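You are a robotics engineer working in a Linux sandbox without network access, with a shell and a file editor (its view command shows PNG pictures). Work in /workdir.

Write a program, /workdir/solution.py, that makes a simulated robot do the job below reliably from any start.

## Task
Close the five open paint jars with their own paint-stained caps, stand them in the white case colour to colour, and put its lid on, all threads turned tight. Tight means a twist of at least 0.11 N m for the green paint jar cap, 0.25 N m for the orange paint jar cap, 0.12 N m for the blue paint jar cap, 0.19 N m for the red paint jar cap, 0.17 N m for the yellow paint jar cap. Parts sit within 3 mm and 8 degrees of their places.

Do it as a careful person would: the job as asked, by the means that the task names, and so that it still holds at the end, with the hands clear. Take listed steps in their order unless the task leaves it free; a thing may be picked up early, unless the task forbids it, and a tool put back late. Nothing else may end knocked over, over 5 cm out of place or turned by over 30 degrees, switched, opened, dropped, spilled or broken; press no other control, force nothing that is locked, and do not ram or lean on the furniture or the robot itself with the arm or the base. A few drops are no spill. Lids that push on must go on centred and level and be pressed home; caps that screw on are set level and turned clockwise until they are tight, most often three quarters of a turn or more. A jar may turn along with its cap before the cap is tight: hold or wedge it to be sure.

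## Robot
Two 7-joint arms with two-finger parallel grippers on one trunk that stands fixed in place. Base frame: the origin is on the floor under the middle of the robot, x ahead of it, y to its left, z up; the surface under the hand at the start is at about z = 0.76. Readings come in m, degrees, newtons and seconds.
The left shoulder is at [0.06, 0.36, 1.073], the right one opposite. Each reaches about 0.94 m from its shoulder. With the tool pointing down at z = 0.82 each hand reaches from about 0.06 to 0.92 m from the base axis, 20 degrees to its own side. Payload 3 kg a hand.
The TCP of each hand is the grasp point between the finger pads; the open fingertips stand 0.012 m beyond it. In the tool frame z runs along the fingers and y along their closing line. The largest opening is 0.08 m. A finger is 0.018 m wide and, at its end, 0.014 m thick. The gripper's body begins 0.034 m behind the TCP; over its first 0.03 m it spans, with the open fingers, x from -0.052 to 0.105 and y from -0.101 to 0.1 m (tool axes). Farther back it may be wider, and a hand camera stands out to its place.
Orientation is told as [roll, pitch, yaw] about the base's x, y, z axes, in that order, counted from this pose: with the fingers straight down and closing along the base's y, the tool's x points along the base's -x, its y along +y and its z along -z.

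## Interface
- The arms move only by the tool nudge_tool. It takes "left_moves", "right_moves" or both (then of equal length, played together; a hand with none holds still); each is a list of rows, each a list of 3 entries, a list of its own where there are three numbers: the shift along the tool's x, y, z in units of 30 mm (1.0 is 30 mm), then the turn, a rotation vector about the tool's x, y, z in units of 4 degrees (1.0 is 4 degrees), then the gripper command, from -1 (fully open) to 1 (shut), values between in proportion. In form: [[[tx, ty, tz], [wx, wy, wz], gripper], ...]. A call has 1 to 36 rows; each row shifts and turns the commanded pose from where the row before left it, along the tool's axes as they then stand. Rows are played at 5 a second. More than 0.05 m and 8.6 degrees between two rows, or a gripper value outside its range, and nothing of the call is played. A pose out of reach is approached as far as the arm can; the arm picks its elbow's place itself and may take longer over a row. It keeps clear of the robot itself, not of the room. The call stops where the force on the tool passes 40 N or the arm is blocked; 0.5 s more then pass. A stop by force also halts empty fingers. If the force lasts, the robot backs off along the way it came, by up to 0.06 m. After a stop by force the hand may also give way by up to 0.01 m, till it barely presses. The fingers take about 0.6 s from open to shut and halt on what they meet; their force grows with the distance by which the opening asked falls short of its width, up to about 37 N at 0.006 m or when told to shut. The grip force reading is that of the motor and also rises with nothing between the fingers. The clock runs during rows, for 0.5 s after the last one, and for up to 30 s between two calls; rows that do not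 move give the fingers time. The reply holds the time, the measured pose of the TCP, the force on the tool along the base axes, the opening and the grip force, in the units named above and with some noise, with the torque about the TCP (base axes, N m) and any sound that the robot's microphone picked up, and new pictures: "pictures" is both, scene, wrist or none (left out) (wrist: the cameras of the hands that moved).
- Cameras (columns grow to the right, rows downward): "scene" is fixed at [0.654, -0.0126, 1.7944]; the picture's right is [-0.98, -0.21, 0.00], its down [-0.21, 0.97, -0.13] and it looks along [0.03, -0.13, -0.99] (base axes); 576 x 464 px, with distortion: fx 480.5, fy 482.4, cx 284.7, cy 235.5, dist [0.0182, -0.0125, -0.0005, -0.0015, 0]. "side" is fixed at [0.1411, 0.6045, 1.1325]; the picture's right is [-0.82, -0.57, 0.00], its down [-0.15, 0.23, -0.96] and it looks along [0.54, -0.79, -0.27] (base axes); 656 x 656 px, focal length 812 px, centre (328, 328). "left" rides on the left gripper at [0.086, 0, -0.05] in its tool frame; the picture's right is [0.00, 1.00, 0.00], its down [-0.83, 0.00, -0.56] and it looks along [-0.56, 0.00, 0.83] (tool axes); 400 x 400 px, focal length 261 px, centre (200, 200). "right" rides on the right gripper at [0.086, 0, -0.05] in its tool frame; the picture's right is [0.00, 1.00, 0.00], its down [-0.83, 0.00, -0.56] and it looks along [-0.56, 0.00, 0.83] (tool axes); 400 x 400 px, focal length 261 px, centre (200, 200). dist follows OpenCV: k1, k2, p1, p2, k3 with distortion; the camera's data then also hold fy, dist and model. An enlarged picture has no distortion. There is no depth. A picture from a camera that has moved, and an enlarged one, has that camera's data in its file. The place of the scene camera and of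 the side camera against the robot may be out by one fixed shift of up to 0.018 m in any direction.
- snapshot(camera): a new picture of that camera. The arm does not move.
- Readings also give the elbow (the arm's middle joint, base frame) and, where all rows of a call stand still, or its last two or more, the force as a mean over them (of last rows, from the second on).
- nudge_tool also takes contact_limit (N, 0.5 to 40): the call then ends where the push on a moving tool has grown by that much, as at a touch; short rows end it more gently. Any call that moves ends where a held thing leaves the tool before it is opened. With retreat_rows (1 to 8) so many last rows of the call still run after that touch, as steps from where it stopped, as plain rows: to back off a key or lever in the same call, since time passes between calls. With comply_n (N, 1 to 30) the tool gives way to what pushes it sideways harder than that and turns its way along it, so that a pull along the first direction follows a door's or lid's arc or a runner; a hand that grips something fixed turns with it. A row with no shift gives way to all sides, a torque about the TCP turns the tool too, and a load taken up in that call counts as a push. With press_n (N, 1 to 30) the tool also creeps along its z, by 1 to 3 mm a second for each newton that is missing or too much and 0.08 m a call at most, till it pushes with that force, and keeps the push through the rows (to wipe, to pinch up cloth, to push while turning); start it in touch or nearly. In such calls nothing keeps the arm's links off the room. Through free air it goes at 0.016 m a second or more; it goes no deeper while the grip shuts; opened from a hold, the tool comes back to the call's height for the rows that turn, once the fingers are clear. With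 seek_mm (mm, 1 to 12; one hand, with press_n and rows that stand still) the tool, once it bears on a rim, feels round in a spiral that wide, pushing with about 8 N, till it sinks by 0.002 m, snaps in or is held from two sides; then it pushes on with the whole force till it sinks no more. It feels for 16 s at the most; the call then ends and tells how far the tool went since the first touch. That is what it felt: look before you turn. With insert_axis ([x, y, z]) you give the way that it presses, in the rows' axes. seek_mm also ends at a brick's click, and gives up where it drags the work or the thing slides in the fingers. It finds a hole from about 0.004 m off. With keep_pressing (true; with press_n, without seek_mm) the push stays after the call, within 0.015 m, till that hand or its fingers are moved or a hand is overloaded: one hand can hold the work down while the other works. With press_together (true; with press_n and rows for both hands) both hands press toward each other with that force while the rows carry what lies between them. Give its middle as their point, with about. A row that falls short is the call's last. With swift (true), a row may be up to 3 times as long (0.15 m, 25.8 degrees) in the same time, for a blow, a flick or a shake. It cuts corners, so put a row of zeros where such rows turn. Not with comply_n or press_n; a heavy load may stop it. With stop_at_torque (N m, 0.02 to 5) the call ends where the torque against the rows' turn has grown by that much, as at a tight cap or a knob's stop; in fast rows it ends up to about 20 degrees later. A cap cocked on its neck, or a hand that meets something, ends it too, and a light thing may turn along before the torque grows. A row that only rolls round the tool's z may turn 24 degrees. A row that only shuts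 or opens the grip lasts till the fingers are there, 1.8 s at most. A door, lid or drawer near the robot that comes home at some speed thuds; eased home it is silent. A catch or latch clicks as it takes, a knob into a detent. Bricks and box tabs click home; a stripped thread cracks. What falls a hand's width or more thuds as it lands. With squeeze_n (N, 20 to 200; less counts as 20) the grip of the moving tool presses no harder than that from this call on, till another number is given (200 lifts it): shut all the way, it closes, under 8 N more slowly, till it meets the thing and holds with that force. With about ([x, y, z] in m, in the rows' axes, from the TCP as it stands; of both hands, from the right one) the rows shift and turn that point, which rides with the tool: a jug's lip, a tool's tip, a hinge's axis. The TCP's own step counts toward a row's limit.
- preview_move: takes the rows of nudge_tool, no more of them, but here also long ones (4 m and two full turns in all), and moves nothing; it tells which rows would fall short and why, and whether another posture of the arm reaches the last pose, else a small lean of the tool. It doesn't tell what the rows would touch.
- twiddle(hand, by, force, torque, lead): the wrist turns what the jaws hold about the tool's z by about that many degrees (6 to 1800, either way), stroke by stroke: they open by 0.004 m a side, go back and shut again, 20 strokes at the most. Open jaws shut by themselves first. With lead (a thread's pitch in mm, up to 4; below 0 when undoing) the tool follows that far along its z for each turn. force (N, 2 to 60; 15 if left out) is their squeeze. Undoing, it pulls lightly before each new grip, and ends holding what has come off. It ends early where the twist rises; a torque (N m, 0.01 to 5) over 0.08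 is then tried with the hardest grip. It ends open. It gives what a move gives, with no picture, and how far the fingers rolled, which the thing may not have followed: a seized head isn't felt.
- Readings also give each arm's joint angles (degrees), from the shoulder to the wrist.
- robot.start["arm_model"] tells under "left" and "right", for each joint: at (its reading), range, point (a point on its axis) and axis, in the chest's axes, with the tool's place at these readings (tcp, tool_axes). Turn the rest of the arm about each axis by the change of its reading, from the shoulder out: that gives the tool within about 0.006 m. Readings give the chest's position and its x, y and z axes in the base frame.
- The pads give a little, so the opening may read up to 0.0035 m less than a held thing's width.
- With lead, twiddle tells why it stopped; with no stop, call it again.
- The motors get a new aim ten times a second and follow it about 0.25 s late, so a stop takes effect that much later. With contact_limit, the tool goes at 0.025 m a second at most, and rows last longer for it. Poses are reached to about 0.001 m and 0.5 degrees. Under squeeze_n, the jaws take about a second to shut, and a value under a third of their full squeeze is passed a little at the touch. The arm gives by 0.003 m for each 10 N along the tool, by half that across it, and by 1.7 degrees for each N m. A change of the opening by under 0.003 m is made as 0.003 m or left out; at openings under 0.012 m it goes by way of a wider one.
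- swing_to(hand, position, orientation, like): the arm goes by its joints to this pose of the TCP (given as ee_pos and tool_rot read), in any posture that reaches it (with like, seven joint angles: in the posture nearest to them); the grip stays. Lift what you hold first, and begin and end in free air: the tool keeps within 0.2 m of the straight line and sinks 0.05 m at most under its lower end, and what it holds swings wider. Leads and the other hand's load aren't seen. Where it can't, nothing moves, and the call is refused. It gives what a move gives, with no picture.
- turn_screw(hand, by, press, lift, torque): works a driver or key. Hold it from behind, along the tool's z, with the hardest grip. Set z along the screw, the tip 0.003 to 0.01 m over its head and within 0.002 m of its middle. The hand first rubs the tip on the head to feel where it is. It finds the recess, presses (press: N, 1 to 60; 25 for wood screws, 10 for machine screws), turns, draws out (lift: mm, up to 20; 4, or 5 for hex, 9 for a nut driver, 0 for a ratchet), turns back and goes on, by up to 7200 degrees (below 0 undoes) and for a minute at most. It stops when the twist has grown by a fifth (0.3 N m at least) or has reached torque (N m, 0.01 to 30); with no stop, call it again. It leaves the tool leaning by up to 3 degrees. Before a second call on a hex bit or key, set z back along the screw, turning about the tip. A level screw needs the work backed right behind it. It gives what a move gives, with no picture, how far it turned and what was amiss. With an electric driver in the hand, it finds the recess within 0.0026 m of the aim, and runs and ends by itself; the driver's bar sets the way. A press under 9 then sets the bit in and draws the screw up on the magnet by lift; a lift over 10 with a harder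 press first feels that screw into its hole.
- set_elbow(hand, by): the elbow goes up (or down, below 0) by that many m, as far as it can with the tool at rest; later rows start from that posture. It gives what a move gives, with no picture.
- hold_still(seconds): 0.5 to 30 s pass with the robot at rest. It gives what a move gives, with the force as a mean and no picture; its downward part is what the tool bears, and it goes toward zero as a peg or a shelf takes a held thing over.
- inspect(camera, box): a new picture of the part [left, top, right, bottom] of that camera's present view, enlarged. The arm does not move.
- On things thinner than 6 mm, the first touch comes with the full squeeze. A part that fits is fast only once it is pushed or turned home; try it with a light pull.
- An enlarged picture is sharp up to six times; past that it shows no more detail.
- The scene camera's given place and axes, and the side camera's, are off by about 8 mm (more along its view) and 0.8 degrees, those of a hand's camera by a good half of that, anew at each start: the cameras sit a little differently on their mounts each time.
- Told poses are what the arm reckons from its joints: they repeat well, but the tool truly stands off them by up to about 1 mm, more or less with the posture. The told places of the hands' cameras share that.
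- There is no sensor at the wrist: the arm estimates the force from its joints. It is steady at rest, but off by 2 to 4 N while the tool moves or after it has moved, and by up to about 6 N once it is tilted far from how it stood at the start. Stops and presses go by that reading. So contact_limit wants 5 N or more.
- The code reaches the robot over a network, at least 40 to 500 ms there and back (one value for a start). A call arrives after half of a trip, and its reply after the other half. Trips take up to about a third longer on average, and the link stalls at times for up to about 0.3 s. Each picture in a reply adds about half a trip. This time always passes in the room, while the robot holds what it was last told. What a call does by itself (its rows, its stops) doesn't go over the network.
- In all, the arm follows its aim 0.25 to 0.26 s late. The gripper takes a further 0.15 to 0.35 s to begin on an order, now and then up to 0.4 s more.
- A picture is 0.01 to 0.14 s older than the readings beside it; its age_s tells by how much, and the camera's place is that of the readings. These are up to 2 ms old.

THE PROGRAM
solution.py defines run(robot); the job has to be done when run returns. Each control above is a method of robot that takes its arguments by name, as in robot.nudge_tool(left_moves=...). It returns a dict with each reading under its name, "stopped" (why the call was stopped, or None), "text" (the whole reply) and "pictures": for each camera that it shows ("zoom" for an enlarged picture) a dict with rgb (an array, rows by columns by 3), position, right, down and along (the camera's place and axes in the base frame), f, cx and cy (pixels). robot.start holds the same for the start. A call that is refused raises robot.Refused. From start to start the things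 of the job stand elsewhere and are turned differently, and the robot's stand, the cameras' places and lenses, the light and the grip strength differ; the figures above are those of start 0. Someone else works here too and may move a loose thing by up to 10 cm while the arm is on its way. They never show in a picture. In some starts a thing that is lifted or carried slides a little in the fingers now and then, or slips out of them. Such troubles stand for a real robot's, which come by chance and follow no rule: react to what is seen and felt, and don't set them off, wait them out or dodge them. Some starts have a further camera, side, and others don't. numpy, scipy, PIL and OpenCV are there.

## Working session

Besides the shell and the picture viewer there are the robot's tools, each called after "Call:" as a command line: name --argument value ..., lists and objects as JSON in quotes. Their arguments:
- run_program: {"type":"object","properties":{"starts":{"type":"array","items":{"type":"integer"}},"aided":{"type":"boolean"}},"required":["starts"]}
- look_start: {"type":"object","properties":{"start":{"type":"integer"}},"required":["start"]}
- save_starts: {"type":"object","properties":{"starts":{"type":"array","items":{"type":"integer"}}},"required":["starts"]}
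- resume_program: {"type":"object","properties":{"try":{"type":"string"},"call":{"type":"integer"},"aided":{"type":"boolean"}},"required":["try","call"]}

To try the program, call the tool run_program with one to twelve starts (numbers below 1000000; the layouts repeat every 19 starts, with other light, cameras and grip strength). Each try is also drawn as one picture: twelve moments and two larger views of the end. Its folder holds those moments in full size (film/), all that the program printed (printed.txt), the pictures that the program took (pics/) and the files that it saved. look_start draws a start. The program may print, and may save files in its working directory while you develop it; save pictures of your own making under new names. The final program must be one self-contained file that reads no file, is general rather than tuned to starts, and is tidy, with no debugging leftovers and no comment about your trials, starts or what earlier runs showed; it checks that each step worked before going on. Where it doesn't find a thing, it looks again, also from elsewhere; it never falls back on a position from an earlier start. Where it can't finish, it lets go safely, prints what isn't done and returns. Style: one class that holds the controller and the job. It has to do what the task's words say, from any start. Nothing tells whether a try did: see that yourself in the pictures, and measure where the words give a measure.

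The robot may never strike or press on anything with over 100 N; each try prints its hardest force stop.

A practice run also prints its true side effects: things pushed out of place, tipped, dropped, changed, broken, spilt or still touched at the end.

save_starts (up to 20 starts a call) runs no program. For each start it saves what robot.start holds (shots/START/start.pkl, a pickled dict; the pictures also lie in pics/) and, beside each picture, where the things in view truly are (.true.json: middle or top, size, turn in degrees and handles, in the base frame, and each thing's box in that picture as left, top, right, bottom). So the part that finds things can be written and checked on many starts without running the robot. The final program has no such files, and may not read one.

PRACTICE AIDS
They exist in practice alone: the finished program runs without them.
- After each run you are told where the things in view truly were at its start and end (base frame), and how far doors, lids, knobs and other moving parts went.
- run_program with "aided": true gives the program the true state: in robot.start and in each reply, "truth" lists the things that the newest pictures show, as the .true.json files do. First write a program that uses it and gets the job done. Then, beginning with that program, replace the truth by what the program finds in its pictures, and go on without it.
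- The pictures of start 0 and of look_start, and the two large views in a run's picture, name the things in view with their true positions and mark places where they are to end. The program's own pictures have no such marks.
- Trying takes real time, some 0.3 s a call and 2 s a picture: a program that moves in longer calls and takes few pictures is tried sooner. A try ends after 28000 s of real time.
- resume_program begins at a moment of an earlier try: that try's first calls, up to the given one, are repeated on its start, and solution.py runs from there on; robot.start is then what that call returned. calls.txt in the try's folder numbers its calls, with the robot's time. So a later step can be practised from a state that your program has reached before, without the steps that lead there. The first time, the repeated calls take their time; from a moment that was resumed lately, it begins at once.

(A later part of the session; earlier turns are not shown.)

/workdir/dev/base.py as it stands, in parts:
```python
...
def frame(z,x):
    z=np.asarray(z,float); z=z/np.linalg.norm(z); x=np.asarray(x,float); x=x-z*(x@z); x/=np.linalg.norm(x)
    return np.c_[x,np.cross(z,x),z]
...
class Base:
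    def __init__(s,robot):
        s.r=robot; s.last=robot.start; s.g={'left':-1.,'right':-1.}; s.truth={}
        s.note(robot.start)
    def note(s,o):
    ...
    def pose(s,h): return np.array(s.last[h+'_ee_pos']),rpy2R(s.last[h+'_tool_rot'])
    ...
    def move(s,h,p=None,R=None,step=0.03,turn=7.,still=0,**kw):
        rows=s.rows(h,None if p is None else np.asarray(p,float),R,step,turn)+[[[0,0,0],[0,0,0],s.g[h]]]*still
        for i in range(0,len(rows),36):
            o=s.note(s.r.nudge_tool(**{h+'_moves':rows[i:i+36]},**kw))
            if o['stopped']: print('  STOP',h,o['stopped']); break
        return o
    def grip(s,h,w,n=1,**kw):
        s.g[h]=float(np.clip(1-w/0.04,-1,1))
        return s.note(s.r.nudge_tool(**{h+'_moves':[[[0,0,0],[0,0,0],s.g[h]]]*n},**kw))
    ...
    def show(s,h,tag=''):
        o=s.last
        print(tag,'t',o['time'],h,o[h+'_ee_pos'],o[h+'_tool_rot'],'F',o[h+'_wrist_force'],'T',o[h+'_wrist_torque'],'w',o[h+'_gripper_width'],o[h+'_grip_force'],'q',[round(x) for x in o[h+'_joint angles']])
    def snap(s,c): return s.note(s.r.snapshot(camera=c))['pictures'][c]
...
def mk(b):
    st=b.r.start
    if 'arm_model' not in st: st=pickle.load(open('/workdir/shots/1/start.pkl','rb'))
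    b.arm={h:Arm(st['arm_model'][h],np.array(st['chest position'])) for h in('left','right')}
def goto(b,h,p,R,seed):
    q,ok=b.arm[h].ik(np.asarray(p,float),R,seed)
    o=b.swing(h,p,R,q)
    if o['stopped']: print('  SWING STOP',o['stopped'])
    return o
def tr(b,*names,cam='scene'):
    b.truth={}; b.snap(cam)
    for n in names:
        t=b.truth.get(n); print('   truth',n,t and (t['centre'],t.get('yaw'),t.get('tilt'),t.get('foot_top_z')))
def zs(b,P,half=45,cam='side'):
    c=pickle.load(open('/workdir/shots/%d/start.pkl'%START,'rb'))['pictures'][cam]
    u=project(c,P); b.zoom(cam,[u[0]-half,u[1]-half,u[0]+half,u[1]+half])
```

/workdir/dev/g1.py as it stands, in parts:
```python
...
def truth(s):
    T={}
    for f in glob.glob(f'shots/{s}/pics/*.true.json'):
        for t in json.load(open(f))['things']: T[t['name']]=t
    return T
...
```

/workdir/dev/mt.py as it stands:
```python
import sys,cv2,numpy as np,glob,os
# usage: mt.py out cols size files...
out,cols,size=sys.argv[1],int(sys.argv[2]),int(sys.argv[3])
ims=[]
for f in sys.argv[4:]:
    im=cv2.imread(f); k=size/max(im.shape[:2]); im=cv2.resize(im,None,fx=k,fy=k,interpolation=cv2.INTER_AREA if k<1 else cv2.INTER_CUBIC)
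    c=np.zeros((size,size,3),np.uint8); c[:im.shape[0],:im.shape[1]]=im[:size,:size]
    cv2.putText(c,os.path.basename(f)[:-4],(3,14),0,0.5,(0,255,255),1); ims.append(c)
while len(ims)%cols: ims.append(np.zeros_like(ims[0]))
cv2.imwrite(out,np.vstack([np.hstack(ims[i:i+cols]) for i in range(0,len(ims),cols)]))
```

Call:
run_program --starts '[1]' --aided true

```text
start 1: the program ran to its end; ended at 60 s after 39 calls; force stops 0; side effects: jar yellow/cap is still touched; picture: runs/005_start1/film.png
truly, at the start (base frame, m): paint case middle [0.456, -0.066, 0.769], turned -90.0 degrees; red paint jar middle [0.565, -0.036, 0.779], turned -90.0 degrees; orange paint jar middle [0.565, -0.172, 0.779], turned -90.0 degrees; yellow paint jar middle [0.565, 0.032, 0.779], turned -90.0 degrees; green paint jar middle [0.565, 0.1, 0.779], turned -90.0 degrees; blue paint jar middle [0.567, -0.097, 0.779], turned -89.0 degrees; paint case lid middle [0.469, 0.17, 0.782], turned -93.0 degrees; red paint jar cap middle [0.758, -0.302, 0.766], turned -90.0 degrees; orange paint jar cap middle [0.784, -0.252, 0.766], turned -90.0 degrees; yellow paint jar cap middle [0.758, -0.235, 0.766], turned -90.0 degrees; green paint jar cap middle [0.788, -0.283, 0.766], turned -90.0 degrees; blue paint jar cap middle [0.819, -0.252, 0.766], turned -89.0 degrees; glue gun trigger middle [0.601, -0.332, 0.78], slid to -0.0 (shut 0.0, open 0.014); glue gun stand middle [0.68, -0.335, 0.79], turned to 0.0 degrees (shut 0.0, open 80.0); glue gun middle [0.617, -0.316, 0.782], turned 7.0 degrees; clay saucer middle [0.701, -0.355, 0.767], turned -90.0 degrees
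truly, at the end (base frame, m): paint case middle [0.456, -0.066, 0.769], turned -90.0 degrees; red paint jar middle [0.565, -0.036, 0.779], turned -90.0 degrees; orange paint jar middle [0.565, -0.172, 0.779], turned -90.0 degrees; yellow paint jar middle [0.565, 0.032, 0.779], turned -90.0 degrees; green paint jar middle [0.565, 0.1, 0.779], turned -90.0 degrees; blue paint jar middle [0.567, -0.097, 0.779], turned -89.0 degrees; paint case lid middle [0.469, 0.17, 0.782], turned -93.0 degrees; red paint jar cap middle [0.758, -0.302, 0.766], turned -90.0 degrees; orange paint jar cap middle [0.784, -0.252, 0.766], turned -90.0 degrees; yellow paint jar cap middle [0.564, 0.032, 0.808], turned 135.0 degrees; green paint jar cap middle [0.788, -0.283, 0.766], turned -90.0 degrees; blue paint jar cap middle [0.819, -0.252, 0.766], turned -89.0 degrees; toy wheel middle [0.696, -0.122, 0.763], turned -65.0 degrees; newspaper middle [0.751, -0.047, 0.761], its own corners [[0.635, 0.127, 0.783], [0.601, -0.211, 0.766], [0.875, -0.231, 0.76], [0.901, 0.117, 0.764]], 100% lying open; sponge middle [0.51, 0.34, 0.776]; toy wheel middle [0.684, -0.138, 0.763], turned -90.0 degrees
truly, parts that move: glue gun trigger slides from 0 (shut) to 14 (open) mm: -0 at the start, -0 to -0 on the way, -0 at the end; glue gun stand turns from 0 (shut) to 80 (open) degrees: 0 at the start, 0 to 0 on the way, 0 at the end; rear axle turns from 0 (shut) to 360 (open) degrees: 0 at the start, 0 to 0 on the way, 0 at the end
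2.4 right [0.7535, -0.233, 0.9101] [0.1, 30.0, 139.9] F [-3.9, 0.2, 4.9] T [0.17, -0.21, 0.03] w 0.0282 21.1 q [27, 33, -16, 104, -32, 31, -99]
hand-over t 16.5 right [0.359, -0.0449, 0.9646] [0.5, -60.0, 89.9] F [-0.2, 0.4, -2.4] T [0.64, -0.22, 0.19] w 0.0282 21.0 q [25, -12, 10, 158, 100, 48, -140]
ready t 21.0 left [0.3604, 0.0396, 0.9596] [-90.2, -0.1, 0.1] F [0.2, -1.2, -0.3] T [0.12, 0.17, 0.44] w 0.08 0.0 q [7, 4, 15, 159, 111, 83, -74]
ready t 23.5 left [0.3593, 0.0109, 0.9001] [-89.9, 0.2, 0.0] F [0.4, -1.3, -1.0] T [-0.14, 0.21, 0.35] w 0.044 0.0 q [5, 18, 21, 152, 113, 80, -83]
in t 25.7 left [0.3592, -0.0225, 0.9001] [-89.9, -0.2, -0.1] F [0.3, -0.7, -1.6] T [-0.02, 0.54, 0.18] w 0.044 0.0 q [8, 20, 23, 150, 118, 78, -84]
 t 25.7 right [0.3589, -0.0455, 0.9051] [-0.5, -59.9, 90.2] F [-2.5, -0.5, 0.7] T [0.33, -0.24, 0.0] w 0.0282 20.9 q [24, -1, 10, 156, 108, 49, -153]
gripped t 27.8 left [0.36, -0.0223, 0.8998] [-89.7, -0.2, -0.1] F [0.7, -2.2, -2.3] T [-0.05, 0.23, 0.31] w 0.0287 17.0 q [8, 20, 23, 150, 118, 77, -83]
 t 27.8 right [0.3589, -0.0455, 0.9058] [-0.6, -60.0, 90.3] F [-3.5, 0.2, 3.5] T [0.49, -0.44, -0.05] w 0.0282 20.7 q [24, -1, 10, 156, 108, 49, -153]
away t 33.7 right [0.4496, -0.3301, 0.9502] [0.0, -0.1, 60.3] F [-4.5, 1.5, 1.1] T [0.05, -0.5, -0.23] w 0.0442 0.0 q [2, -16, 2, 156, 1, 40, -57]
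down t 38.5 left [0.3596, 0.0003, 0.88] [-0.2, -0.1, 0.2] F [-1.0, -1.3, -0.3] T [0.25, -0.08, 0.17] w 0.0287 16.8 q [49, 6, 1, 144, 0, 30, 50]
  STOP left stopped in row 7 (left hand): the force on the tool changed by as much as was asked; the commanded pose now lies on the row's line, as far along as the tool got
set t 42.0 left [0.359, -0.0002, 0.7749] [0.2, 0.1, -0.2] F [0.5, 0.3, 0.9] T [0.15, -0.01, 0.38] w 0.0287 17.0 q [47, 23, 2, 142, -4, 16, 53]
 t 47.5 left [0.4105, 0.2998, 0.9592] [-0.2, 0.0, -0.2] F [-0.3, -1.8, 0.1] T [0.53, -0.09, -0.04] w 0.0437 0.0 q [23, -24, -14, 161, -8, 42, 16]
   truth yellow paint jar cap ([0.359, -0.005, 0.766], 135.0, 0, [0.76, 0.772])
 t 51.0 right [0.3592, -0.0045, 0.8652] [-0.1, 0.1, 150.3] F [-3.4, -1.2, 1.5] T [0.36, -0.33, -0.08] w 0.0442 0.1 q [29, 8, 20, 144, -6, 28, -96]
gripped t 55.5 right [0.359, -0.0048, 0.774] [-0.1, 0.0, 149.9] F [-1.7, -3.1, 1.1] T [0.7, -0.3, 0.05] w 0.0283 43.7 q [34, 24, 12, 142, -19, 16, -86]
over jar t 59.9 right [0.5647, 0.032, 0.8168] [0.1, 0.0, 150.0] F [-2.0, -0.1, 3.9] T [0.26, -0.3, -0.09] w 0.0283 44.1 q [25, 37, 14, 106, -13, 38, -104]
calls to here
```

```bash
cd /workdir; R=$(ls -d runs/* | tail -1); head -8 $R/printed.txt; tail -1 $R/calls.txt; python3 dev/mt.py dev/v.png 4 450 $(ls $R/pics/*.png | tail -n +5)
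```

```text
above t 3.4 right [0.7538, -0.2316, 0.9061] [0.1, 30.0, 140.2] F [-4.2, -3.1, 1.9] T [0.49, -0.19, 0.33] w 0.08 0.0 q [29, 34, -18, 104, -30, 30, -100]
  STOP right stopped in row 7 (right hand): the force on the tool changed by as much as was asked; the commanded pose now lies on the row's line, as far along as the tool got
down t 8.9 right [0.7535, -0.2325, 0.7808] [0.1, 30.0, 140.2] F [-4.6, -1.3, 1.4] T [0.37, -0.47, 0.12] w 0.0367 0.0 q [29, 49, -19, 99, -33, 20, -92]
gripped t 10.8 right [0.7536, -0.2327, 0.7812] [0.0, 30.0, 139.8] F [-4.5, -1.4, 0.9] T [0.28, -0.39, -0.02] w 0.0282 21.4 q [29, 49, -19, 99, -33, 20, -92]
lifted t 12.4 right [0.7535, -0.233, 0.9101] [0.1, 30.0, 139.9] F [-3.9, 0.2, 4.9] T [0.17, -0.21, 0.03] w 0.0282 21.1 q [27, 33, -16, 104, -32, 31, -99]
hand-over t 16.5 right [0.359, -0.0449, 0.9646] [0.5, -60.0, 89.9] F [-0.2, 0.4, -2.4] T [0.64, -0.22, 0.19] w 0.0282 21.0 q [25, -12, 10, 158, 100, 48, -140]
ready t 21.0 left [0.3604, 0.0396, 0.9596] [-90.2, -0.1, 0.1] F [0.2, -1.2, -0.3] T [0.12, 0.17, 0.44] w 0.08 0.0 q [7, 4, 15, 159, 111, 83, -74]
ready t 23.5 left [0.3593, 0.0109, 0.9001] [-89.9, 0.2, 0.0] F [0.4, -1.3, -1.0] T [-0.14, 0.21, 0.35] w 0.044 0.0 q [5, 18, 21, 152, 113, 80, -83]
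39 60.0 s inspect
```

View /workdir/dev/v.png

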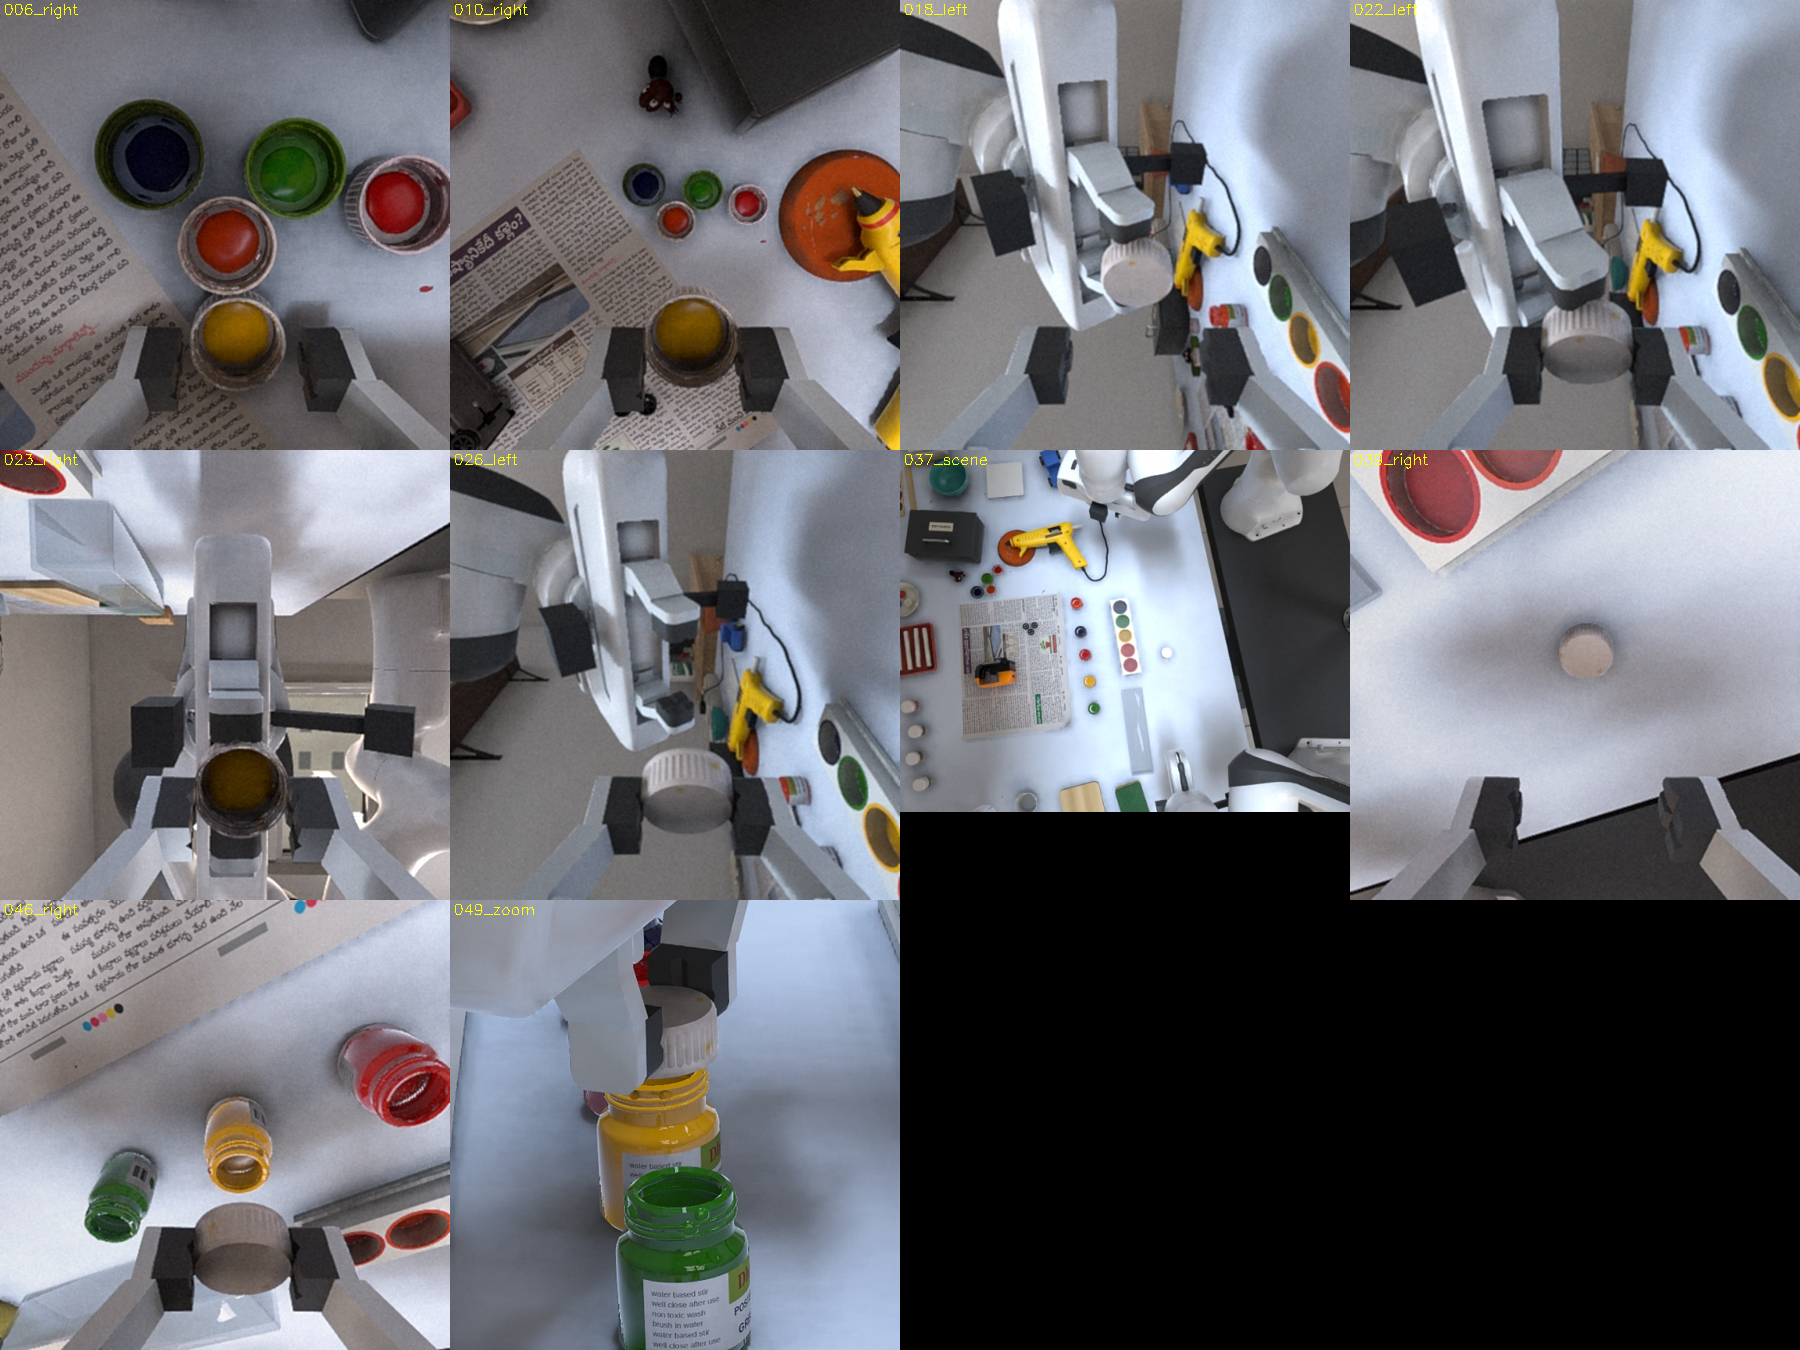

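```bash
cd /workdir; cat > dev/e4.py <<'E'
START=1
def run(robot):
    b=Base(robot); mk(b); b.g['right']=1.
    b.note(robot.hold_still(seconds=1)); b.show('right','rest')
    p,R=b.pose('right'); j=np.array([0.565,0.032,0.779])
    b.move('right',[0.565,0.032,0.800],R,step=0.002,contact_limit=5); b.show('right','touch'); zs(b,j+[0,0,0.015],35)
    for k in range(11):
        o=b.note(robot.nudge_tool(right_moves=[[[0,0,0],[0,0,7.5/4],1]]*4,press_n=5)); b.show('right',f'turn {30*(k+1)} {o["stopped"]}')
        if k==0: print(o['text'][-600:])
        if k in (3,5): zs(b,j+[0,0,0.015],35)
        if k==6:
            b.grip('right',0.038); b.note(robot.nudge_tool(right_moves=[[[0,0,0],[0,0,-20/4],b.g['right']]]*10)); b.grip('right',0); b.show('right','regrip')
        if k%2: tr(b,'yellow paint jar','yellow paint jar cap',cam='right')
    zs(b,j+[0,0,0.015],35)
E
cat dev/base.py dev/e4.py > solution.py; sed -i 's/s.r=robot; s.last=robot.start;/s.r=robot; s.last=robot.start if "left_ee_pos" in robot.start else robot.hold_still(seconds=0.5);/' dev/base.py;  cat dev/base.py dev/e4.py > solution.py
```

```text
(no output)
```

Call:
resume_program --try "005_start1" --call 38 --aided true

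```text
start 1: the program ran to its end; ended at 87 s after 25 calls; force stops 0; side effects: jar yellow/cap is still touched; picture: runs/006_start1/film.png
truly, at the start (base frame, m): paint case middle [0.456, -0.066, 0.769], turned -90.0 degrees; red paint jar middle [0.565, -0.036, 0.779], turned -90.0 degrees; orange paint jar middle [0.565, -0.172, 0.779], turned -90.0 degrees; yellow paint jar middle [0.565, 0.032, 0.779], turned -90.0 degrees; green paint jar middle [0.565, 0.1, 0.779], turned -90.0 degrees; blue paint jar middle [0.567, -0.097, 0.779], turned -89.0 degrees; paint case lid middle [0.469, 0.17, 0.782], turned -93.0 degrees; red paint jar cap middle [0.758, -0.302, 0.766], turned -90.0 degrees; orange paint jar cap middle [0.784, -0.252, 0.766], turned -90.0 degrees; yellow paint jar cap middle [0.758, -0.235, 0.766], turned -90.0 degrees; green paint jar cap middle [0.788, -0.283, 0.766], turned -90.0 degrees; blue paint jar cap middle [0.819, -0.252, 0.766], turned -89.0 degrees; glue gun trigger middle [0.601, -0.332, 0.78], slid to -0.0 (shut 0.0, open 0.014); glue gun stand middle [0.68, -0.335, 0.79], turned to 0.0 degrees (shut 0.0, open 80.0); glue gun middle [0.617, -0.316, 0.782], turned 7.0 degrees; clay saucer middle [0.701, -0.355, 0.767], turned -90.0 degrees
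truly, at the end (base frame, m): paint case middle [0.456, -0.066, 0.769], turned -90.0 degrees; red paint jar middle [0.565, -0.036, 0.779], turned -90.0 degrees; orange paint jar middle [0.565, -0.172, 0.779], turned -90.0 degrees; yellow paint jar middle [0.566, 0.032, 0.779], turned 19.0 degrees; green paint jar middle [0.565, 0.1, 0.779], turned -90.0 degrees; blue paint jar middle [0.567, -0.097, 0.779], turned -89.0 degrees; paint case lid middle [0.469, 0.17, 0.782], turned -93.0 degrees; red paint jar cap middle [0.758, -0.302, 0.766], turned -90.0 degrees; orange paint jar cap middle [0.784, -0.252, 0.766], turned -90.0 degrees; yellow paint jar cap middle [0.566, 0.032, 0.798], turned 164.0 degrees; green paint jar cap middle [0.788, -0.283, 0.766], turned -90.0 degrees; blue paint jar cap middle [0.819, -0.252, 0.766], turned -89.0 degrees; newspaper middle [0.751, -0.047, 0.761], its own corners [[0.635, 0.127, 0.783], [0.601, -0.211, 0.766], [0.875, -0.231, 0.76], [0.901, 0.117, 0.764]], 100% lying open; toy wheel middle [0.696, -0.122, 0.763], turned -65.0 degrees; toy wheel middle [0.684, -0.138, 0.763], turned -90.0 degrees; sponge middle [0.51, 0.34, 0.776]
truly, parts that move: glue gun trigger slides from 0 (shut) to 14 (open) mm: -0 at the start, -0 to -0 on the way, -0 at the end; glue gun stand turns from 0 (shut) to 80 (open) degrees: 0 at the start, 0 to 0 on the way, 0 at the end; rear axle turns from 0 (shut) to 360 (open) degrees: 0 at the start, 0 to 0 on the way, 0 at the end
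ne t 66.8 right [0.5651, 0.0321, 0.8061] [-0.2, -0.1, 89.6] F [-3.8, -0.6, 4.6] T [0.22, -0.28, -0.23] w 0.0283 44.0 q [35, 37, 3, 106, -3, 36, -50]
   truth yellow paint jar ([0.565, 0.032, 0.779], -139.0, 0, [0.76, 0.798])
   truth yellow paint jar cap ([0.565, 0.032, 0.798], 75.0, 0, [0.792, 0.804])
turn 90 None t 68.4 right [0.5653, 0.0321, 0.806] [-0.1, -0.1, 60.0] F [-2.0, -2.1, 7.1] T [0.5, -0.49, -0.03] w 0.0283 44.5 q [40, 38, -3, 106, 3, 36, -24]
turn 120 None t 69.9 right [0.565, 0.0319, 0.8059] [0.0, -0.1, 29.7] F [-2.2, -1.2, 5.4] T [0.31, -0.05, 0.03] w 0.0283 43.8 q [46, 38, -8, 106, 8, 36, 3]
   truth yellow paint jar ([0.565, 0.032, 0.779], 178.0, 0, [0.76, 0.798])
   truth yellow paint jar cap ([0.565, 0.032, 0.798], 15.0, 0, [0.792, 0.804])
turn 150 None t 71.7 right [0.5648, 0.0323, 0.8059] [0.0, -0.1, 0.0] F [-0.9, -1.5, 5.2] T [0.44, -0.34, 0.06] w 0.0283 44.6 q [51, 38, -13, 106, 14, 37, 29]
turn 180 None t 73.2 right [0.5651, 0.0319, 0.8058] [0.0, 0.0, -30.1] F [-2.7, -1.3, 4.6] T [0.35, -0.42, -0.23] w 0.0283 43.7 q [56, 39, -19, 106, 19, 38, 56]
   truth yellow paint jar ([0.565, 0.032, 0.779], 133.0, 0, [0.76, 0.798])
   truth yellow paint jar cap ([0.565, 0.032, 0.798], -45.0, 0, [0.792, 0.804])
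turn 210 None t 75.0 right [0.5651, 0.0323, 0.8058] [0.0, 0.0, -60.0] F [-0.2, -0.9, 5.1] T [0.3, 0.13, -0.1] w 0.0283 43.6 q [60, 41, -24, 105, 25, 39, 82]
regrip t 80.2 right [0.5653, 0.0325, 0.8051] [0.1, 0.0, 140.1] F [-1.7, 0.1, 1.0] T [0.24, -0.29, -0.01] w 0.0288 43.3 q [23, 39, 15, 106, -16, 38, -92]
turn 240 None t 81.7 right [0.5652, 0.0323, 0.805] [-0.1, -0.1, 109.8] F [-3.3, -2.8, 6.5] T [0.45, -0.25, -0.08] w 0.0288 44.2 q [28, 38, 10, 106, -10, 36, -66]
   truth yellow paint jar ([0.565, 0.032, 0.779], 87.0, 0, [0.76, 0.798])
   truth yellow paint jar cap ([0.565, 0.032, 0.798], -105.0, 0, [0.792, 0.804])
turn 270 None t 83.3 right [0.5653, 0.0325, 0.8049] [0.0, -0.1, 79.9] F [-3.7, -4.2, 5.7] T [0.69, -0.53, -0.18] w 0.0288 43.7 q [34, 38, 4, 106, -4, 36, -39]
turn 300 None t 84.7 right [0.5653, 0.0327, 0.8049] [0.1, -0.2, 49.9] F [-2.0, -1.2, 5.1] T [0.29, -0.22, -0.14] w 0.0288 44.2 q [39, 38, -1, 106, 1, 36, -13]
   truth yellow paint jar ([0.565, 0.033, 0.779], 42.0, 0, [0.76, 0.798])
   truth yellow paint jar cap ([0.565, 0.033, 0.798], -165.0, 0, [0.791, 0.804])
turn 330 None t 86.4 right [0.5653, 0.0323, 0.8048] [0.1, -0.2, 19.7] F [-3.7, 0.3, 2.9] T [0.19, -0.38, -0.24] w 0.0288 43.9 q [44, 38, -7, 106, 7, 36, 14]
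```

```bash
cd /workdir; R=$(ls -d runs/* | tail -1); head -c 1800 $R/printed.txt; tail -1 $R/calls.txt; python3 dev/mt.py dev/v.png 4 450 $(ls $R/pics/*zoom.png | tail -4)
```

```text
rest t 61.5 right [0.5645, 0.0319, 0.8161] [0.2, 0.0, 150.0] F [-2.7, -0.7, 2.6] T [0.29, -0.41, -0.04] w 0.0283 43.9 q [25, 37, 14, 106, -13, 38, -104]
  STOP right stopped in row 8 (right hand): the force on the tool changed by as much as was asked; the commanded pose now lies on the row's line, as far along as the tool got
touch t 63.7 right [0.5653, 0.0322, 0.8062] [0.2, 0.0, 150.0] F [-1.4, -0.3, 4.2] T [0.17, -0.21, 0.06] w 0.0283 44.2 q [25, 38, 13, 106, -14, 38, -103]
turn 30 None t 65.4 right [0.5654, 0.0322, 0.8062] [-0.1, -0.1, 119.6] F [-2.9, -1.4, 5.7] T [0.3, -0.49, -0.14] w 0.0283 43.9 q [30, 38, 8, 106, -8, 36, -77]
t_grip_force: 0.1
left_joint angles: [22.6, -24.3, -14.2, 161.4, -8.3, 42.5, 15.5]
left_elbow: [0.0148, 0.401, 1.394]
right_ee_pos: [0.5654, 0.0322, 0.8062]
right_tool_rot: [-0.1, -0.1, 119.6]
right_wrist_force: [-2.9, -1.4, 5.7]
right_wrist_torque: [0.3, -0.49, -0.14]
right_gripper_width: 0.0283
right_grip_force: 43.9
right_joint angles: [30.1, 37.8, 8.0, 106.2, -8.1, 36.5, -76.6]
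right_elbow: [0.2781, -0.221, 1.2731]
right joints allow a turn about the tool's z of: [230.0, -160.0]
chest position: [-0.0002, -0.0001, 1.073]
chest axes: [[1.0, 0.0, 0.0001], [0.0, 1.0, 0.0], [-0.0001, 0.0, 1.0]]
turn 60 None t 66.8 right [0.5651, 0.0321, 0.8061] [-0.2, -0.1, 89.6] F [-3.8, -0.6, 4.6] T [0.22, -0.28, -0.23] w 0.0283 44.0 q [35, 37, 3, 106, -3, 36, -50]
   truth yellow paint jar ([0.565, 0.032, 0.779], -139.0, 0, [0.76, 0.798])
   truth yellow paint jar cap ([0.565, 0.032, 0.798], 75.0, 0, [0.792, 0.804])
turn 90 None t 68.4 right [0.5653, 0.0321, 0.806] [-0.1, -0.1, 60.0] F [-2.0, -2.1, 7.1] T [0.5, -0.49, -0.03] w 0.0283 44.5 q [40, 38, -3, 106, 3, 36, -24]
turn 120 None t 69.9 right [0.565, 0.0319, 0.8059] [0.0, -0.1, 29.7] F [-2.2, -1.2, 5.4]63 86.5 s inspect
```

View /workdir/dev/v.png

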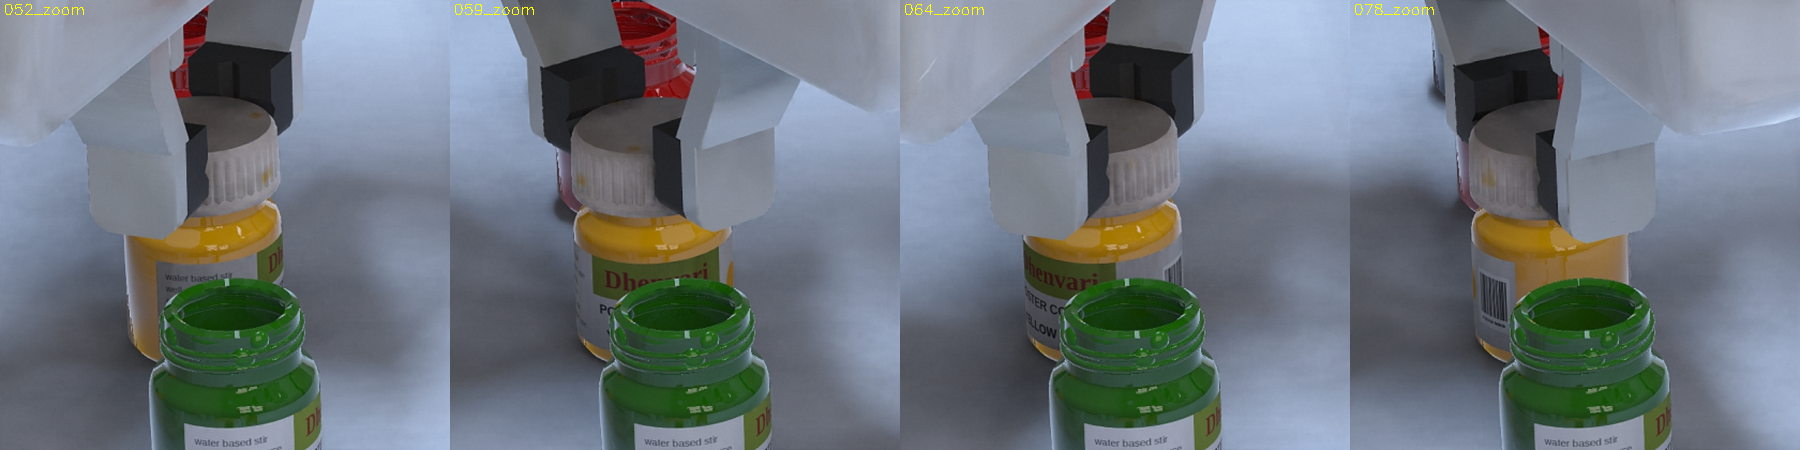

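```bash
cd /workdir; cat > dev/e5.py <<'E'
START=1
def run(robot):
    b=Base(robot); mk(b); b.g['right']=1.
    p,R=b.pose('right'); j=np.array([0.565,0.032,0.779])
    def st(tag):
        b.truth={}; b.snap('side'); J=b.truth.get('yellow paint jar'); C=b.truth.get('yellow paint jar cap'); o=b.last
        print(tag,'z',o['right_ee_pos'][2],'Fz',o['right_wrist_force'][2],'Tz',o['right_wrist_torque'][2],'jar',J and (J['centre'],J['yaw']),'cap',C and (C['foot_top_z'],C['yaw']),'rel',J and C and (J['yaw']-C['yaw']-135)%360,o['stopped'])
    def down(): b.move('right',[0.565,0.032,0.800],None,step=0.002,contact_limit=5)
    def lift():
        p,R=b.pose('right'); b.move('right',p+[0,0,0.008],R); st('  lifted'); down()
    def regrip(a):
        b.grip('right',0.038); b.note(robot.nudge_tool(right_moves=[[[0,0,0],[0,0,-20/4],b.g['right']]]*int(a/20))); b.grip('right',0)
    def turn(a,rate,n): b.note(robot.nudge_tool(right_moves=[[[0,0,0],[0,0,rate/4],1]]*int(a/rate),press_n=n)); st(f'turn {a} rate {rate} press {n}')
    down(); st('touch'); lift()
    turn(40,8,5); lift()
    turn(80,20,5); lift()
    turn(80,8,15); lift()
    regrip(200)
    turn(80,8,28)
    turn(120,8,28); lift()
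    regrip(200)
    turn(200,8,28)
    regrip(200)
    turn(200,8,28)
    zs(b,j+[0,0,0.015],35)
E
cat dev/base.py dev/e5.py > solution.py
```

```text
(no output)
```

Call:
resume_program --try "005_start1" --call 38 --aided true

```text
start 1: the program ran to its end; ended at 117 s after 41 calls; force stops 0; side effects: jar yellow is still touched; jar yellow/cap is still touched; picture: runs/007_start1/film.png
truly, at the start (base frame, m): paint case middle [0.456, -0.066, 0.769], turned -90.0 degrees; red paint jar middle [0.565, -0.036, 0.779], turned -90.0 degrees; orange paint jar middle [0.565, -0.172, 0.779], turned -90.0 degrees; yellow paint jar middle [0.565, 0.032, 0.779], turned -90.0 degrees; green paint jar middle [0.565, 0.1, 0.779], turned -90.0 degrees; blue paint jar middle [0.567, -0.097, 0.779], turned -89.0 degrees; paint case lid middle [0.469, 0.17, 0.782], turned -93.0 degrees; red paint jar cap middle [0.758, -0.302, 0.766], turned -90.0 degrees; orange paint jar cap middle [0.784, -0.252, 0.766], turned -90.0 degrees; yellow paint jar cap middle [0.758, -0.235, 0.766], turned -90.0 degrees; green paint jar cap middle [0.788, -0.283, 0.766], turned -90.0 degrees; blue paint jar cap middle [0.819, -0.252, 0.766], turned -89.0 degrees; glue gun trigger middle [0.601, -0.332, 0.78], slid to -0.0 (shut 0.0, open 0.014); glue gun stand middle [0.68, -0.335, 0.79], turned to 0.0 degrees (shut 0.0, open 80.0); glue gun middle [0.617, -0.316, 0.782], turned 7.0 degrees; clay saucer middle [0.701, -0.355, 0.767], turned -90.0 degrees
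truly, at the end (base frame, m): paint case middle [0.456, -0.066, 0.769], turned -90.0 degrees; red paint jar middle [0.565, -0.036, 0.779], turned -90.0 degrees; orange paint jar middle [0.565, -0.172, 0.779], turned -90.0 degrees; yellow paint jar middle [0.574, 0.032, 0.779], turned -171.0 degrees; green paint jar middle [0.565, 0.1, 0.779], turned -90.0 degrees; blue paint jar middle [0.567, -0.097, 0.779], turned -89.0 degrees; paint case lid middle [0.469, 0.17, 0.782], turned -93.0 degrees; red paint jar cap middle [0.758, -0.302, 0.766], turned -90.0 degrees; orange paint jar cap middle [0.784, -0.252, 0.766], turned -90.0 degrees; yellow paint jar cap middle [0.574, 0.032, 0.796], turned 68.0 degrees; green paint jar cap middle [0.788, -0.283, 0.766], turned -90.0 degrees; blue paint jar cap middle [0.819, -0.252, 0.766], turned -89.0 degrees; newspaper middle [0.751, -0.047, 0.761], its own corners [[0.635, 0.127, 0.783], [0.601, -0.211, 0.766], [0.875, -0.231, 0.76], [0.901, 0.117, 0.764]], 100% lying open; toy wheel middle [0.696, -0.122, 0.763], turned -65.0 degrees; toy wheel middle [0.684, -0.138, 0.763], turned -90.0 degrees; toy wheel middle [0.762, -0.053, 0.808], turned -80.0 degrees
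truly, parts that move: glue gun trigger slides from 0 (shut) to 14 (open) mm: -0 at the start, -0 to -0 on the way, -0 at the end; glue gun stand turns from 0 (shut) to 80 (open) degrees: 0 at the start, 0 to 0 on the way, 0 at the end
792, 0.805], 135.0) rel 0.0 stopped in row 7 (right hand): the force on the tool changed by as much as was asked; the commanded pose now lies on the row's line, as far along as the tool got
  lifted z 0.8138 Fz 1.1 Tz -0.06 jar ([0.564, 0.032, 0.787], -90.0) cap ([0.8, 0.812], 135.0) rel 0.0 None
  STOP right stopped in row 6 (right hand): the force on the tool changed by as much as was asked; the commanded pose now lies on the row's line, as far along as the tool got
turn 40 rate 8 press 5 z 0.8061 Fz 5.9 Tz -0.1 jar ([0.565, 0.032, 0.779], -122.0) cap ([0.792, 0.804], 95.0) rel 8.0 None
  lifted z 0.8122 Fz -0.4 Tz -0.24 jar ([0.565, 0.032, 0.785], -122.0) cap ([0.798, 0.811], 95.0) rel 8.0 None
  STOP right stopped in row 6 (right hand): the force on the tool changed by as much as was asked; the commanded pose now lies on the row's line, as far along as the tool got
turn 80 rate 20 press 5 z 0.8058 Fz 5.2 Tz -0.16 jar ([0.565, 0.032, 0.779], 169.0) cap ([0.792, 0.804], 15.0) rel 19.0 None
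  lifted z 0.8124 Fz 0.2 Tz -0.11 jar ([0.565, 0.032, 0.786], 170.0) cap ([0.798, 0.811], 15.0) rel 20.0 None
  STOP right stopped in row 5 (right hand): the force on the tool changed by as much as was asked; the commanded pose now lies on the row's line, as far along as the tool got
turn 80 rate 8 press 15 z 0.8054 Fz 13.9 Tz -0.09 jar ([0.567, 0.032, 0.779], 163.0) cap ([0.791, 0.804], -65.0) rel 93.0 None
  lifted z 0.806 Fz 1.6 Tz -0.11 jar ([0.565, 0.032, 0.78], 163.0) cap ([0.792, 0.805], -65.0) rel 93.0 None
  STOP right stopped in row 3 (right hand): the force on the tool changed by as much as was asked; the commanded pose now lies on the row's line, as far along as the tool got
turn 80 rate 8 press 28 z 0.8048 Fz 28.1 Tz -0.19 jar ([0.567, 0.033, 0.779], 158.0) cap ([0.791, 0.803], -145.0) rel 168.0 None
turn 120 rate 8 press 28 z 0.8039 Fz 25.3 Tz -0.19 jar ([0.567, 0.033, 0.779], 158.0) cap ([0.79, 0.802], 95.0) rel 288.0 None
  lifted z 0.804 Fz 11.0 Tz -0.28 jar ([0.567, 0.033, 0.779], 158.0) cap ([0.79, 0.802], 95.0) rel 288.0 None
  STOP right stopped in row 3 (right hand): the force on the tool changed by as much as was asked; the commanded pose now lies on the row's line, as far along as the tool got
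turn 200 rate 8 press 28 z 0.803 Fz 26.9 Tz 0.13 jar ([0.573, 0.034, 0.779], 16.0) cap ([0.789, 0.802], -105.0) rel 346.0 None
turn 200 rate 8 press 28 z 0.7873 Fz 29.5 Tz -0.02 jar ([0.574, 0.032, 0.779], -171.0) cap ([0.789, 0.802], 68.0) rel 346.0 None
```

```bash
cd /workdir; R=$(ls -d runs/* | tail -1); grep -v STOP $R/printed.txt | head -5
```

```text
touch z 0.8062 Fz 1.4 Tz -0.1 jar ([0.565, 0.032, 0.779], -90.0) cap ([0.792, 0.805], 135.0) rel 0.0 stopped in row 7 (right hand): the force on the tool changed by as much as was asked; the commanded pose now lies on the row's line, as far along as the tool got
  lifted z 0.8138 Fz 1.1 Tz -0.06 jar ([0.564, 0.032, 0.787], -90.0) cap ([0.8, 0.812], 135.0) rel 0.0 None
turn 40 rate 8 press 5 z 0.8061 Fz 5.9 Tz -0.1 jar ([0.565, 0.032, 0.779], -122.0) cap ([0.792, 0.804], 95.0) rel 8.0 None
  lifted z 0.8122 Fz -0.4 Tz -0.24 jar ([0.565, 0.032, 0.785], -122.0) cap ([0.798, 0.811], 95.0) rel 8.0 None
turn 80 rate 20 press 5 z 0.8058 Fz 5.2 Tz -0.16 jar ([0.565, 0.032, 0.779], 169.0) cap ([0.792, 0.804], 15.0) rel 19.0 None
```

```bash
cd /workdir; cat > dev/e6.py <<'E'
START=1
def run(robot):
    b=Base(robot); mk(b); b.g['right']=1.
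    p,R=b.pose('right'); j=np.array([0.565,0.032,0.779])
    def st(tag):
        b.truth={}; b.snap('left'); J=b.truth.get('yellow paint jar'); C=b.truth.get('yellow paint jar cap'); o=b.last
        print(tag,'z',o['right_ee_pos'][2],'jar',J and (J['centre'],J['yaw'],J['tilt']),'cap',C and (C['foot_top_z'],C['yaw']),'rel',J and C and (J['yaw']-C['yaw']-135)%360)
    def rest(tag,t=2):
        s=b.last['stopped']; o=b.note(robot.hold_still(seconds=t)); print(tag,'yaw',o['right_tool_rot'][2],'R',o['right_wrist_force'],o['right_wrist_torque'],'L',o['left_wrist_force'],o['left_wrist_torque'],s and s[:60])
    def regrip(a):
        b.grip('right',0.036); b.note(robot.nudge_tool(right_moves=[[[0,0,0],[0,0,-20/4],b.g['right']]]*int(a/20))); b.grip('right',0)
    b.move('right',[0.565,0.032,0.800],None,step=0.002,contact_limit=5)
    regrip(60)
    b.note(robot.nudge_tool(right_moves=[[[0,0,0],[0,0,12/4],1]]*24,press_n=15)); b.show('right','screwed')
    p,R=b.pose('right'); b.move('right',p+[0,0,0.001],R,step=0.001); regrip(160); b.show('right','regrip')
    p,R=b.pose('right'); off=p[2]-0.76
    H=np.array([0.38,0.0,0.88])
    b.move('right',p+[0,0,0.11],R); b.move('right',H+[0,0,off-0.012],R); b.show('right','at hold')
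    Rl=frame([0,-1,0],[0,0,-1])
    b.grip('left',0.05)
    goto(b,'left',H+[0,0.12,0.07],Rl,[7,23,21,141,114,75,-168]); b.show('left')
    b.move('left',H+[0,0.06,0],Rl); b.snap('left')
    b.move('left',H+[0,0.002,0],Rl,step=0.006,contact_limit=6); b.show('left'); 
    b.grip('left',0,squeeze_n=200); b.show('left'); st('held'); b.snap('side')
    for i in range(4): rest('rest')
    for lim in (0.15,0.15,0.15,0.15,0.15,0.15):
        b.note(robot.nudge_tool(right_moves=[[[0,0,2.7/360*2/30],[0,0,2/4],1]]*36,stop_at_torque=lim)); rest(f'lim {lim}'); rest('   again'); st('   ')
E
cat dev/base.py dev/e6.py > solution.py
```

```text
(no output)
```

Call:
resume_program --try "005_start1" --call 38 --aided true

```text
start 1: the program ran to its end; ended at 152 s after 47 calls; force stops 0; side effects: jar yellow is still touched; jar yellow/cap is still touched; picture: runs/008_start1/film.png
truly, at the start (base frame, m): paint case middle [0.456, -0.066, 0.769], turned -90.0 degrees; red paint jar middle [0.565, -0.036, 0.779], turned -90.0 degrees; orange paint jar middle [0.565, -0.172, 0.779], turned -90.0 degrees; yellow paint jar middle [0.565, 0.032, 0.779], turned -90.0 degrees; green paint jar middle [0.565, 0.1, 0.779], turned -90.0 degrees; blue paint jar middle [0.567, -0.097, 0.779], turned -89.0 degrees; paint case lid middle [0.469, 0.17, 0.782], turned -93.0 degrees; red paint jar cap middle [0.758, -0.302, 0.766], turned -90.0 degrees; orange paint jar cap middle [0.784, -0.252, 0.766], turned -90.0 degrees; yellow paint jar cap middle [0.758, -0.235, 0.766], turned -90.0 degrees; green paint jar cap middle [0.788, -0.283, 0.766], turned -90.0 degrees; blue paint jar cap middle [0.819, -0.252, 0.766], turned -89.0 degrees; glue gun trigger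 middle [0.601, -0.332, 0.78], slid to -0.0 (shut 0.0, open 0.014); glue gun stand middle [0.68, -0.335, 0.79], turned to 0.0 degrees (shut 0.0, open 80.0); glue gun middle [0.617, -0.316, 0.782], turned 7.0 degrees; clay saucer middle [0.701, -0.355, 0.767], turned -90.0 degrees
truly, at the end (base frame, m): paint case middle [0.456, -0.066, 0.769], turned -90.0 degrees; red paint jar middle [0.565, -0.036, 0.779], turned -90.0 degrees; orange paint jar middle [0.565, -0.172, 0.779], turned -90.0 degrees; yellow paint jar middle [0.38, 0.001, 0.887], turned -101.0 degrees; green paint jar middle [0.565, 0.1, 0.779], turned -90.0 degrees; blue paint jar middle [0.567, -0.097, 0.779], turned -89.0 degrees; paint case lid middle [0.469, 0.17, 0.782], turned -93.0 degrees; red paint jar cap middle [0.758, -0.302, 0.766], turned -90.0 degrees; orange paint jar cap middle [0.784, -0.252, 0.766], turned -90.0 degrees; yellow paint jar cap middle [0.38, 0.001, 0.903], turned 127.0 degrees; green paint jar cap middle [0.788, -0.283, 0.766], turned -90.0 degrees; blue paint jar cap middle [0.819, -0.252, 0.766], turned -89.0 degrees; toy wheel middle [0.684, -0.138, 0.763], turned -90.0 degrees; toy wheel middle [0.696, -0.122, 0.763], turned -65.0 degrees; toy wheel middle [0.707, -0.139, 0.763], turned -40.0 degrees; sponge middle [0.51, 0.34, 0.776]
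truly, parts that move: glue gun trigger slides from 0 (shut) to 14 (open) mm: -0 at the start, -0 to -0 on the way, -0 at the end; glue gun stand turns from 0 (shut) to 80 (open) degrees: 0 at the start, 0 to 0 on the way, 0 at the end
91], -152.0) rel 278.0
rest yaw 82.1 R [0.4, -0.1, 1.7] [0.08, -0.5, -0.05] L [-2.2, 0.2, -1.9] [0.12, 0.23, 0.27] None
rest yaw 82.1 R [0.1, 0.0, 1.6] [0.09, -0.48, -0.03] L [-2.0, 0.3, -1.8] [0.13, 0.23, 0.26] None
rest yaw 82.0 R [0.2, 0.0, 1.8] [0.09, -0.46, -0.03] L [-2.1, 0.3, -1.9] [0.11, 0.22, 0.27] None
rest yaw 82.0 R [0.2, 0.1, 1.6] [0.07, -0.5, -0.04] L [-2.1, 0.2, -1.9] [0.12, 0.21, 0.26] None
lim 0.15 yaw 10.6 R [-2.1, -1.1, 0.5] [0.22, -0.26, 0.03] L [1.0, 0.5, -1.5] [-0.1, 0.16, 0.14] stopped in row 36 (right hand): the torque grew by the amoun
   again yaw 10.6 R [-2.0, -1.1, 0.5] [0.22, -0.27, 0.01] L [0.8, 0.4, -1.6] [-0.12, 0.17, 0.16] None
    z 0.905 jar ([0.381, 0.001, 0.887], -100.0, 0) cap ([0.897, 0.91], 136.0) rel 349.0
lim 0.15 yaw 9.3 R [-4.2, -0.7, 1.3] [0.21, -0.42, -0.38] L [0.7, -0.2, -1.5] [0.03, 0.2, 0.51] stopped in row 2 (right hand): the torque grew by the amount
   again yaw 9.3 R [-4.1, -0.7, 1.2] [0.18, -0.4, -0.37] L [0.6, -0.1, -1.5] [0.04, 0.2, 0.5] None
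    z 0.9049 jar ([0.381, 0.001, 0.887], -100.0, 0) cap ([0.897, 0.909], 135.0) rel 350.0
lim 0.15 yaw 7.8 R [-2.7, -2.2, 1.5] [0.35, -0.18, -0.04] L [0.7, -0.7, -2.2] [-0.14, 0.18, 0.15] stopped in row 3 (right hand): the torque grew by the amount
   again yaw 7.8 R [-2.7, -2.3, 1.5] [0.35, -0.21, -0.04] L [0.6, -0.8, -2.2] [-0.14, 0.19, 0.16] None
    z 0.905 jar ([0.381, 0.001, 0.887], -100.0, 0) cap ([0.897, 0.909], 134.0) rel 351.0
lim 0.15 yaw 3.8 R [-2.0, -1.2, 1.9] [0.35, -0.24, -0.38] L [1.5, -1.5, -1.2] [-0.2, 0.04, 0.18] stopped in row 4 (right hand): the torque grew by the amount
   again yaw 3.8 R [-2.1, -1.2, 1.9] [0.37, -0.23, -0.39] L [1.5, -1.5, -1.3] [-0.2, 0.04, 0.18] None
    z 0.9049 jar ([0.38, 0.001, 0.887], -100.0, 0) cap ([0.897, 0.909], 130.0) rel 355.0
lim 0.15 yaw 2.6 R [-2.8, 0.8, 0.6] [0.17, -0.18, -0.1] L [1.3, -1.4, -0.7] [-0.11, 0.13, -0.08] stopped in row 3 (right hand): the torque grew by the amount
   again yaw 2.6 R [-3.0, 0.9, 0.4] [0.14, -0.2, -0.1] L [1.2, -1.5, -0.7] [-0.12, 0.12, -0.09] None
    z 0.9049 jar ([0.38, 0.001, 0.887], -101.0, 0) cap ([0.897, 0.909], 128.0) rel 356.0
lim 0.15 yaw 1.6 R [-3.6, 0.2, -0.8] [0.25, -0.44, -0.2] L [0.3, -1.2, -1.2] [-0.08, 0.24, 0.27] stopped in row 2 (right hand): the torque grew by the amount
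   again yaw 1.6 R [-3.5, 0.0, -0.8] [0.27, -0.4, -0.22] L [0.1, -1.4, -1.1] [-0.08, 0.23, 0.28] None
    z 0.9049 jar ([0.38, 0.001, 0.887], -101.0, 0) cap ([0.897, 0.909], 127.0) rel 357.0
```

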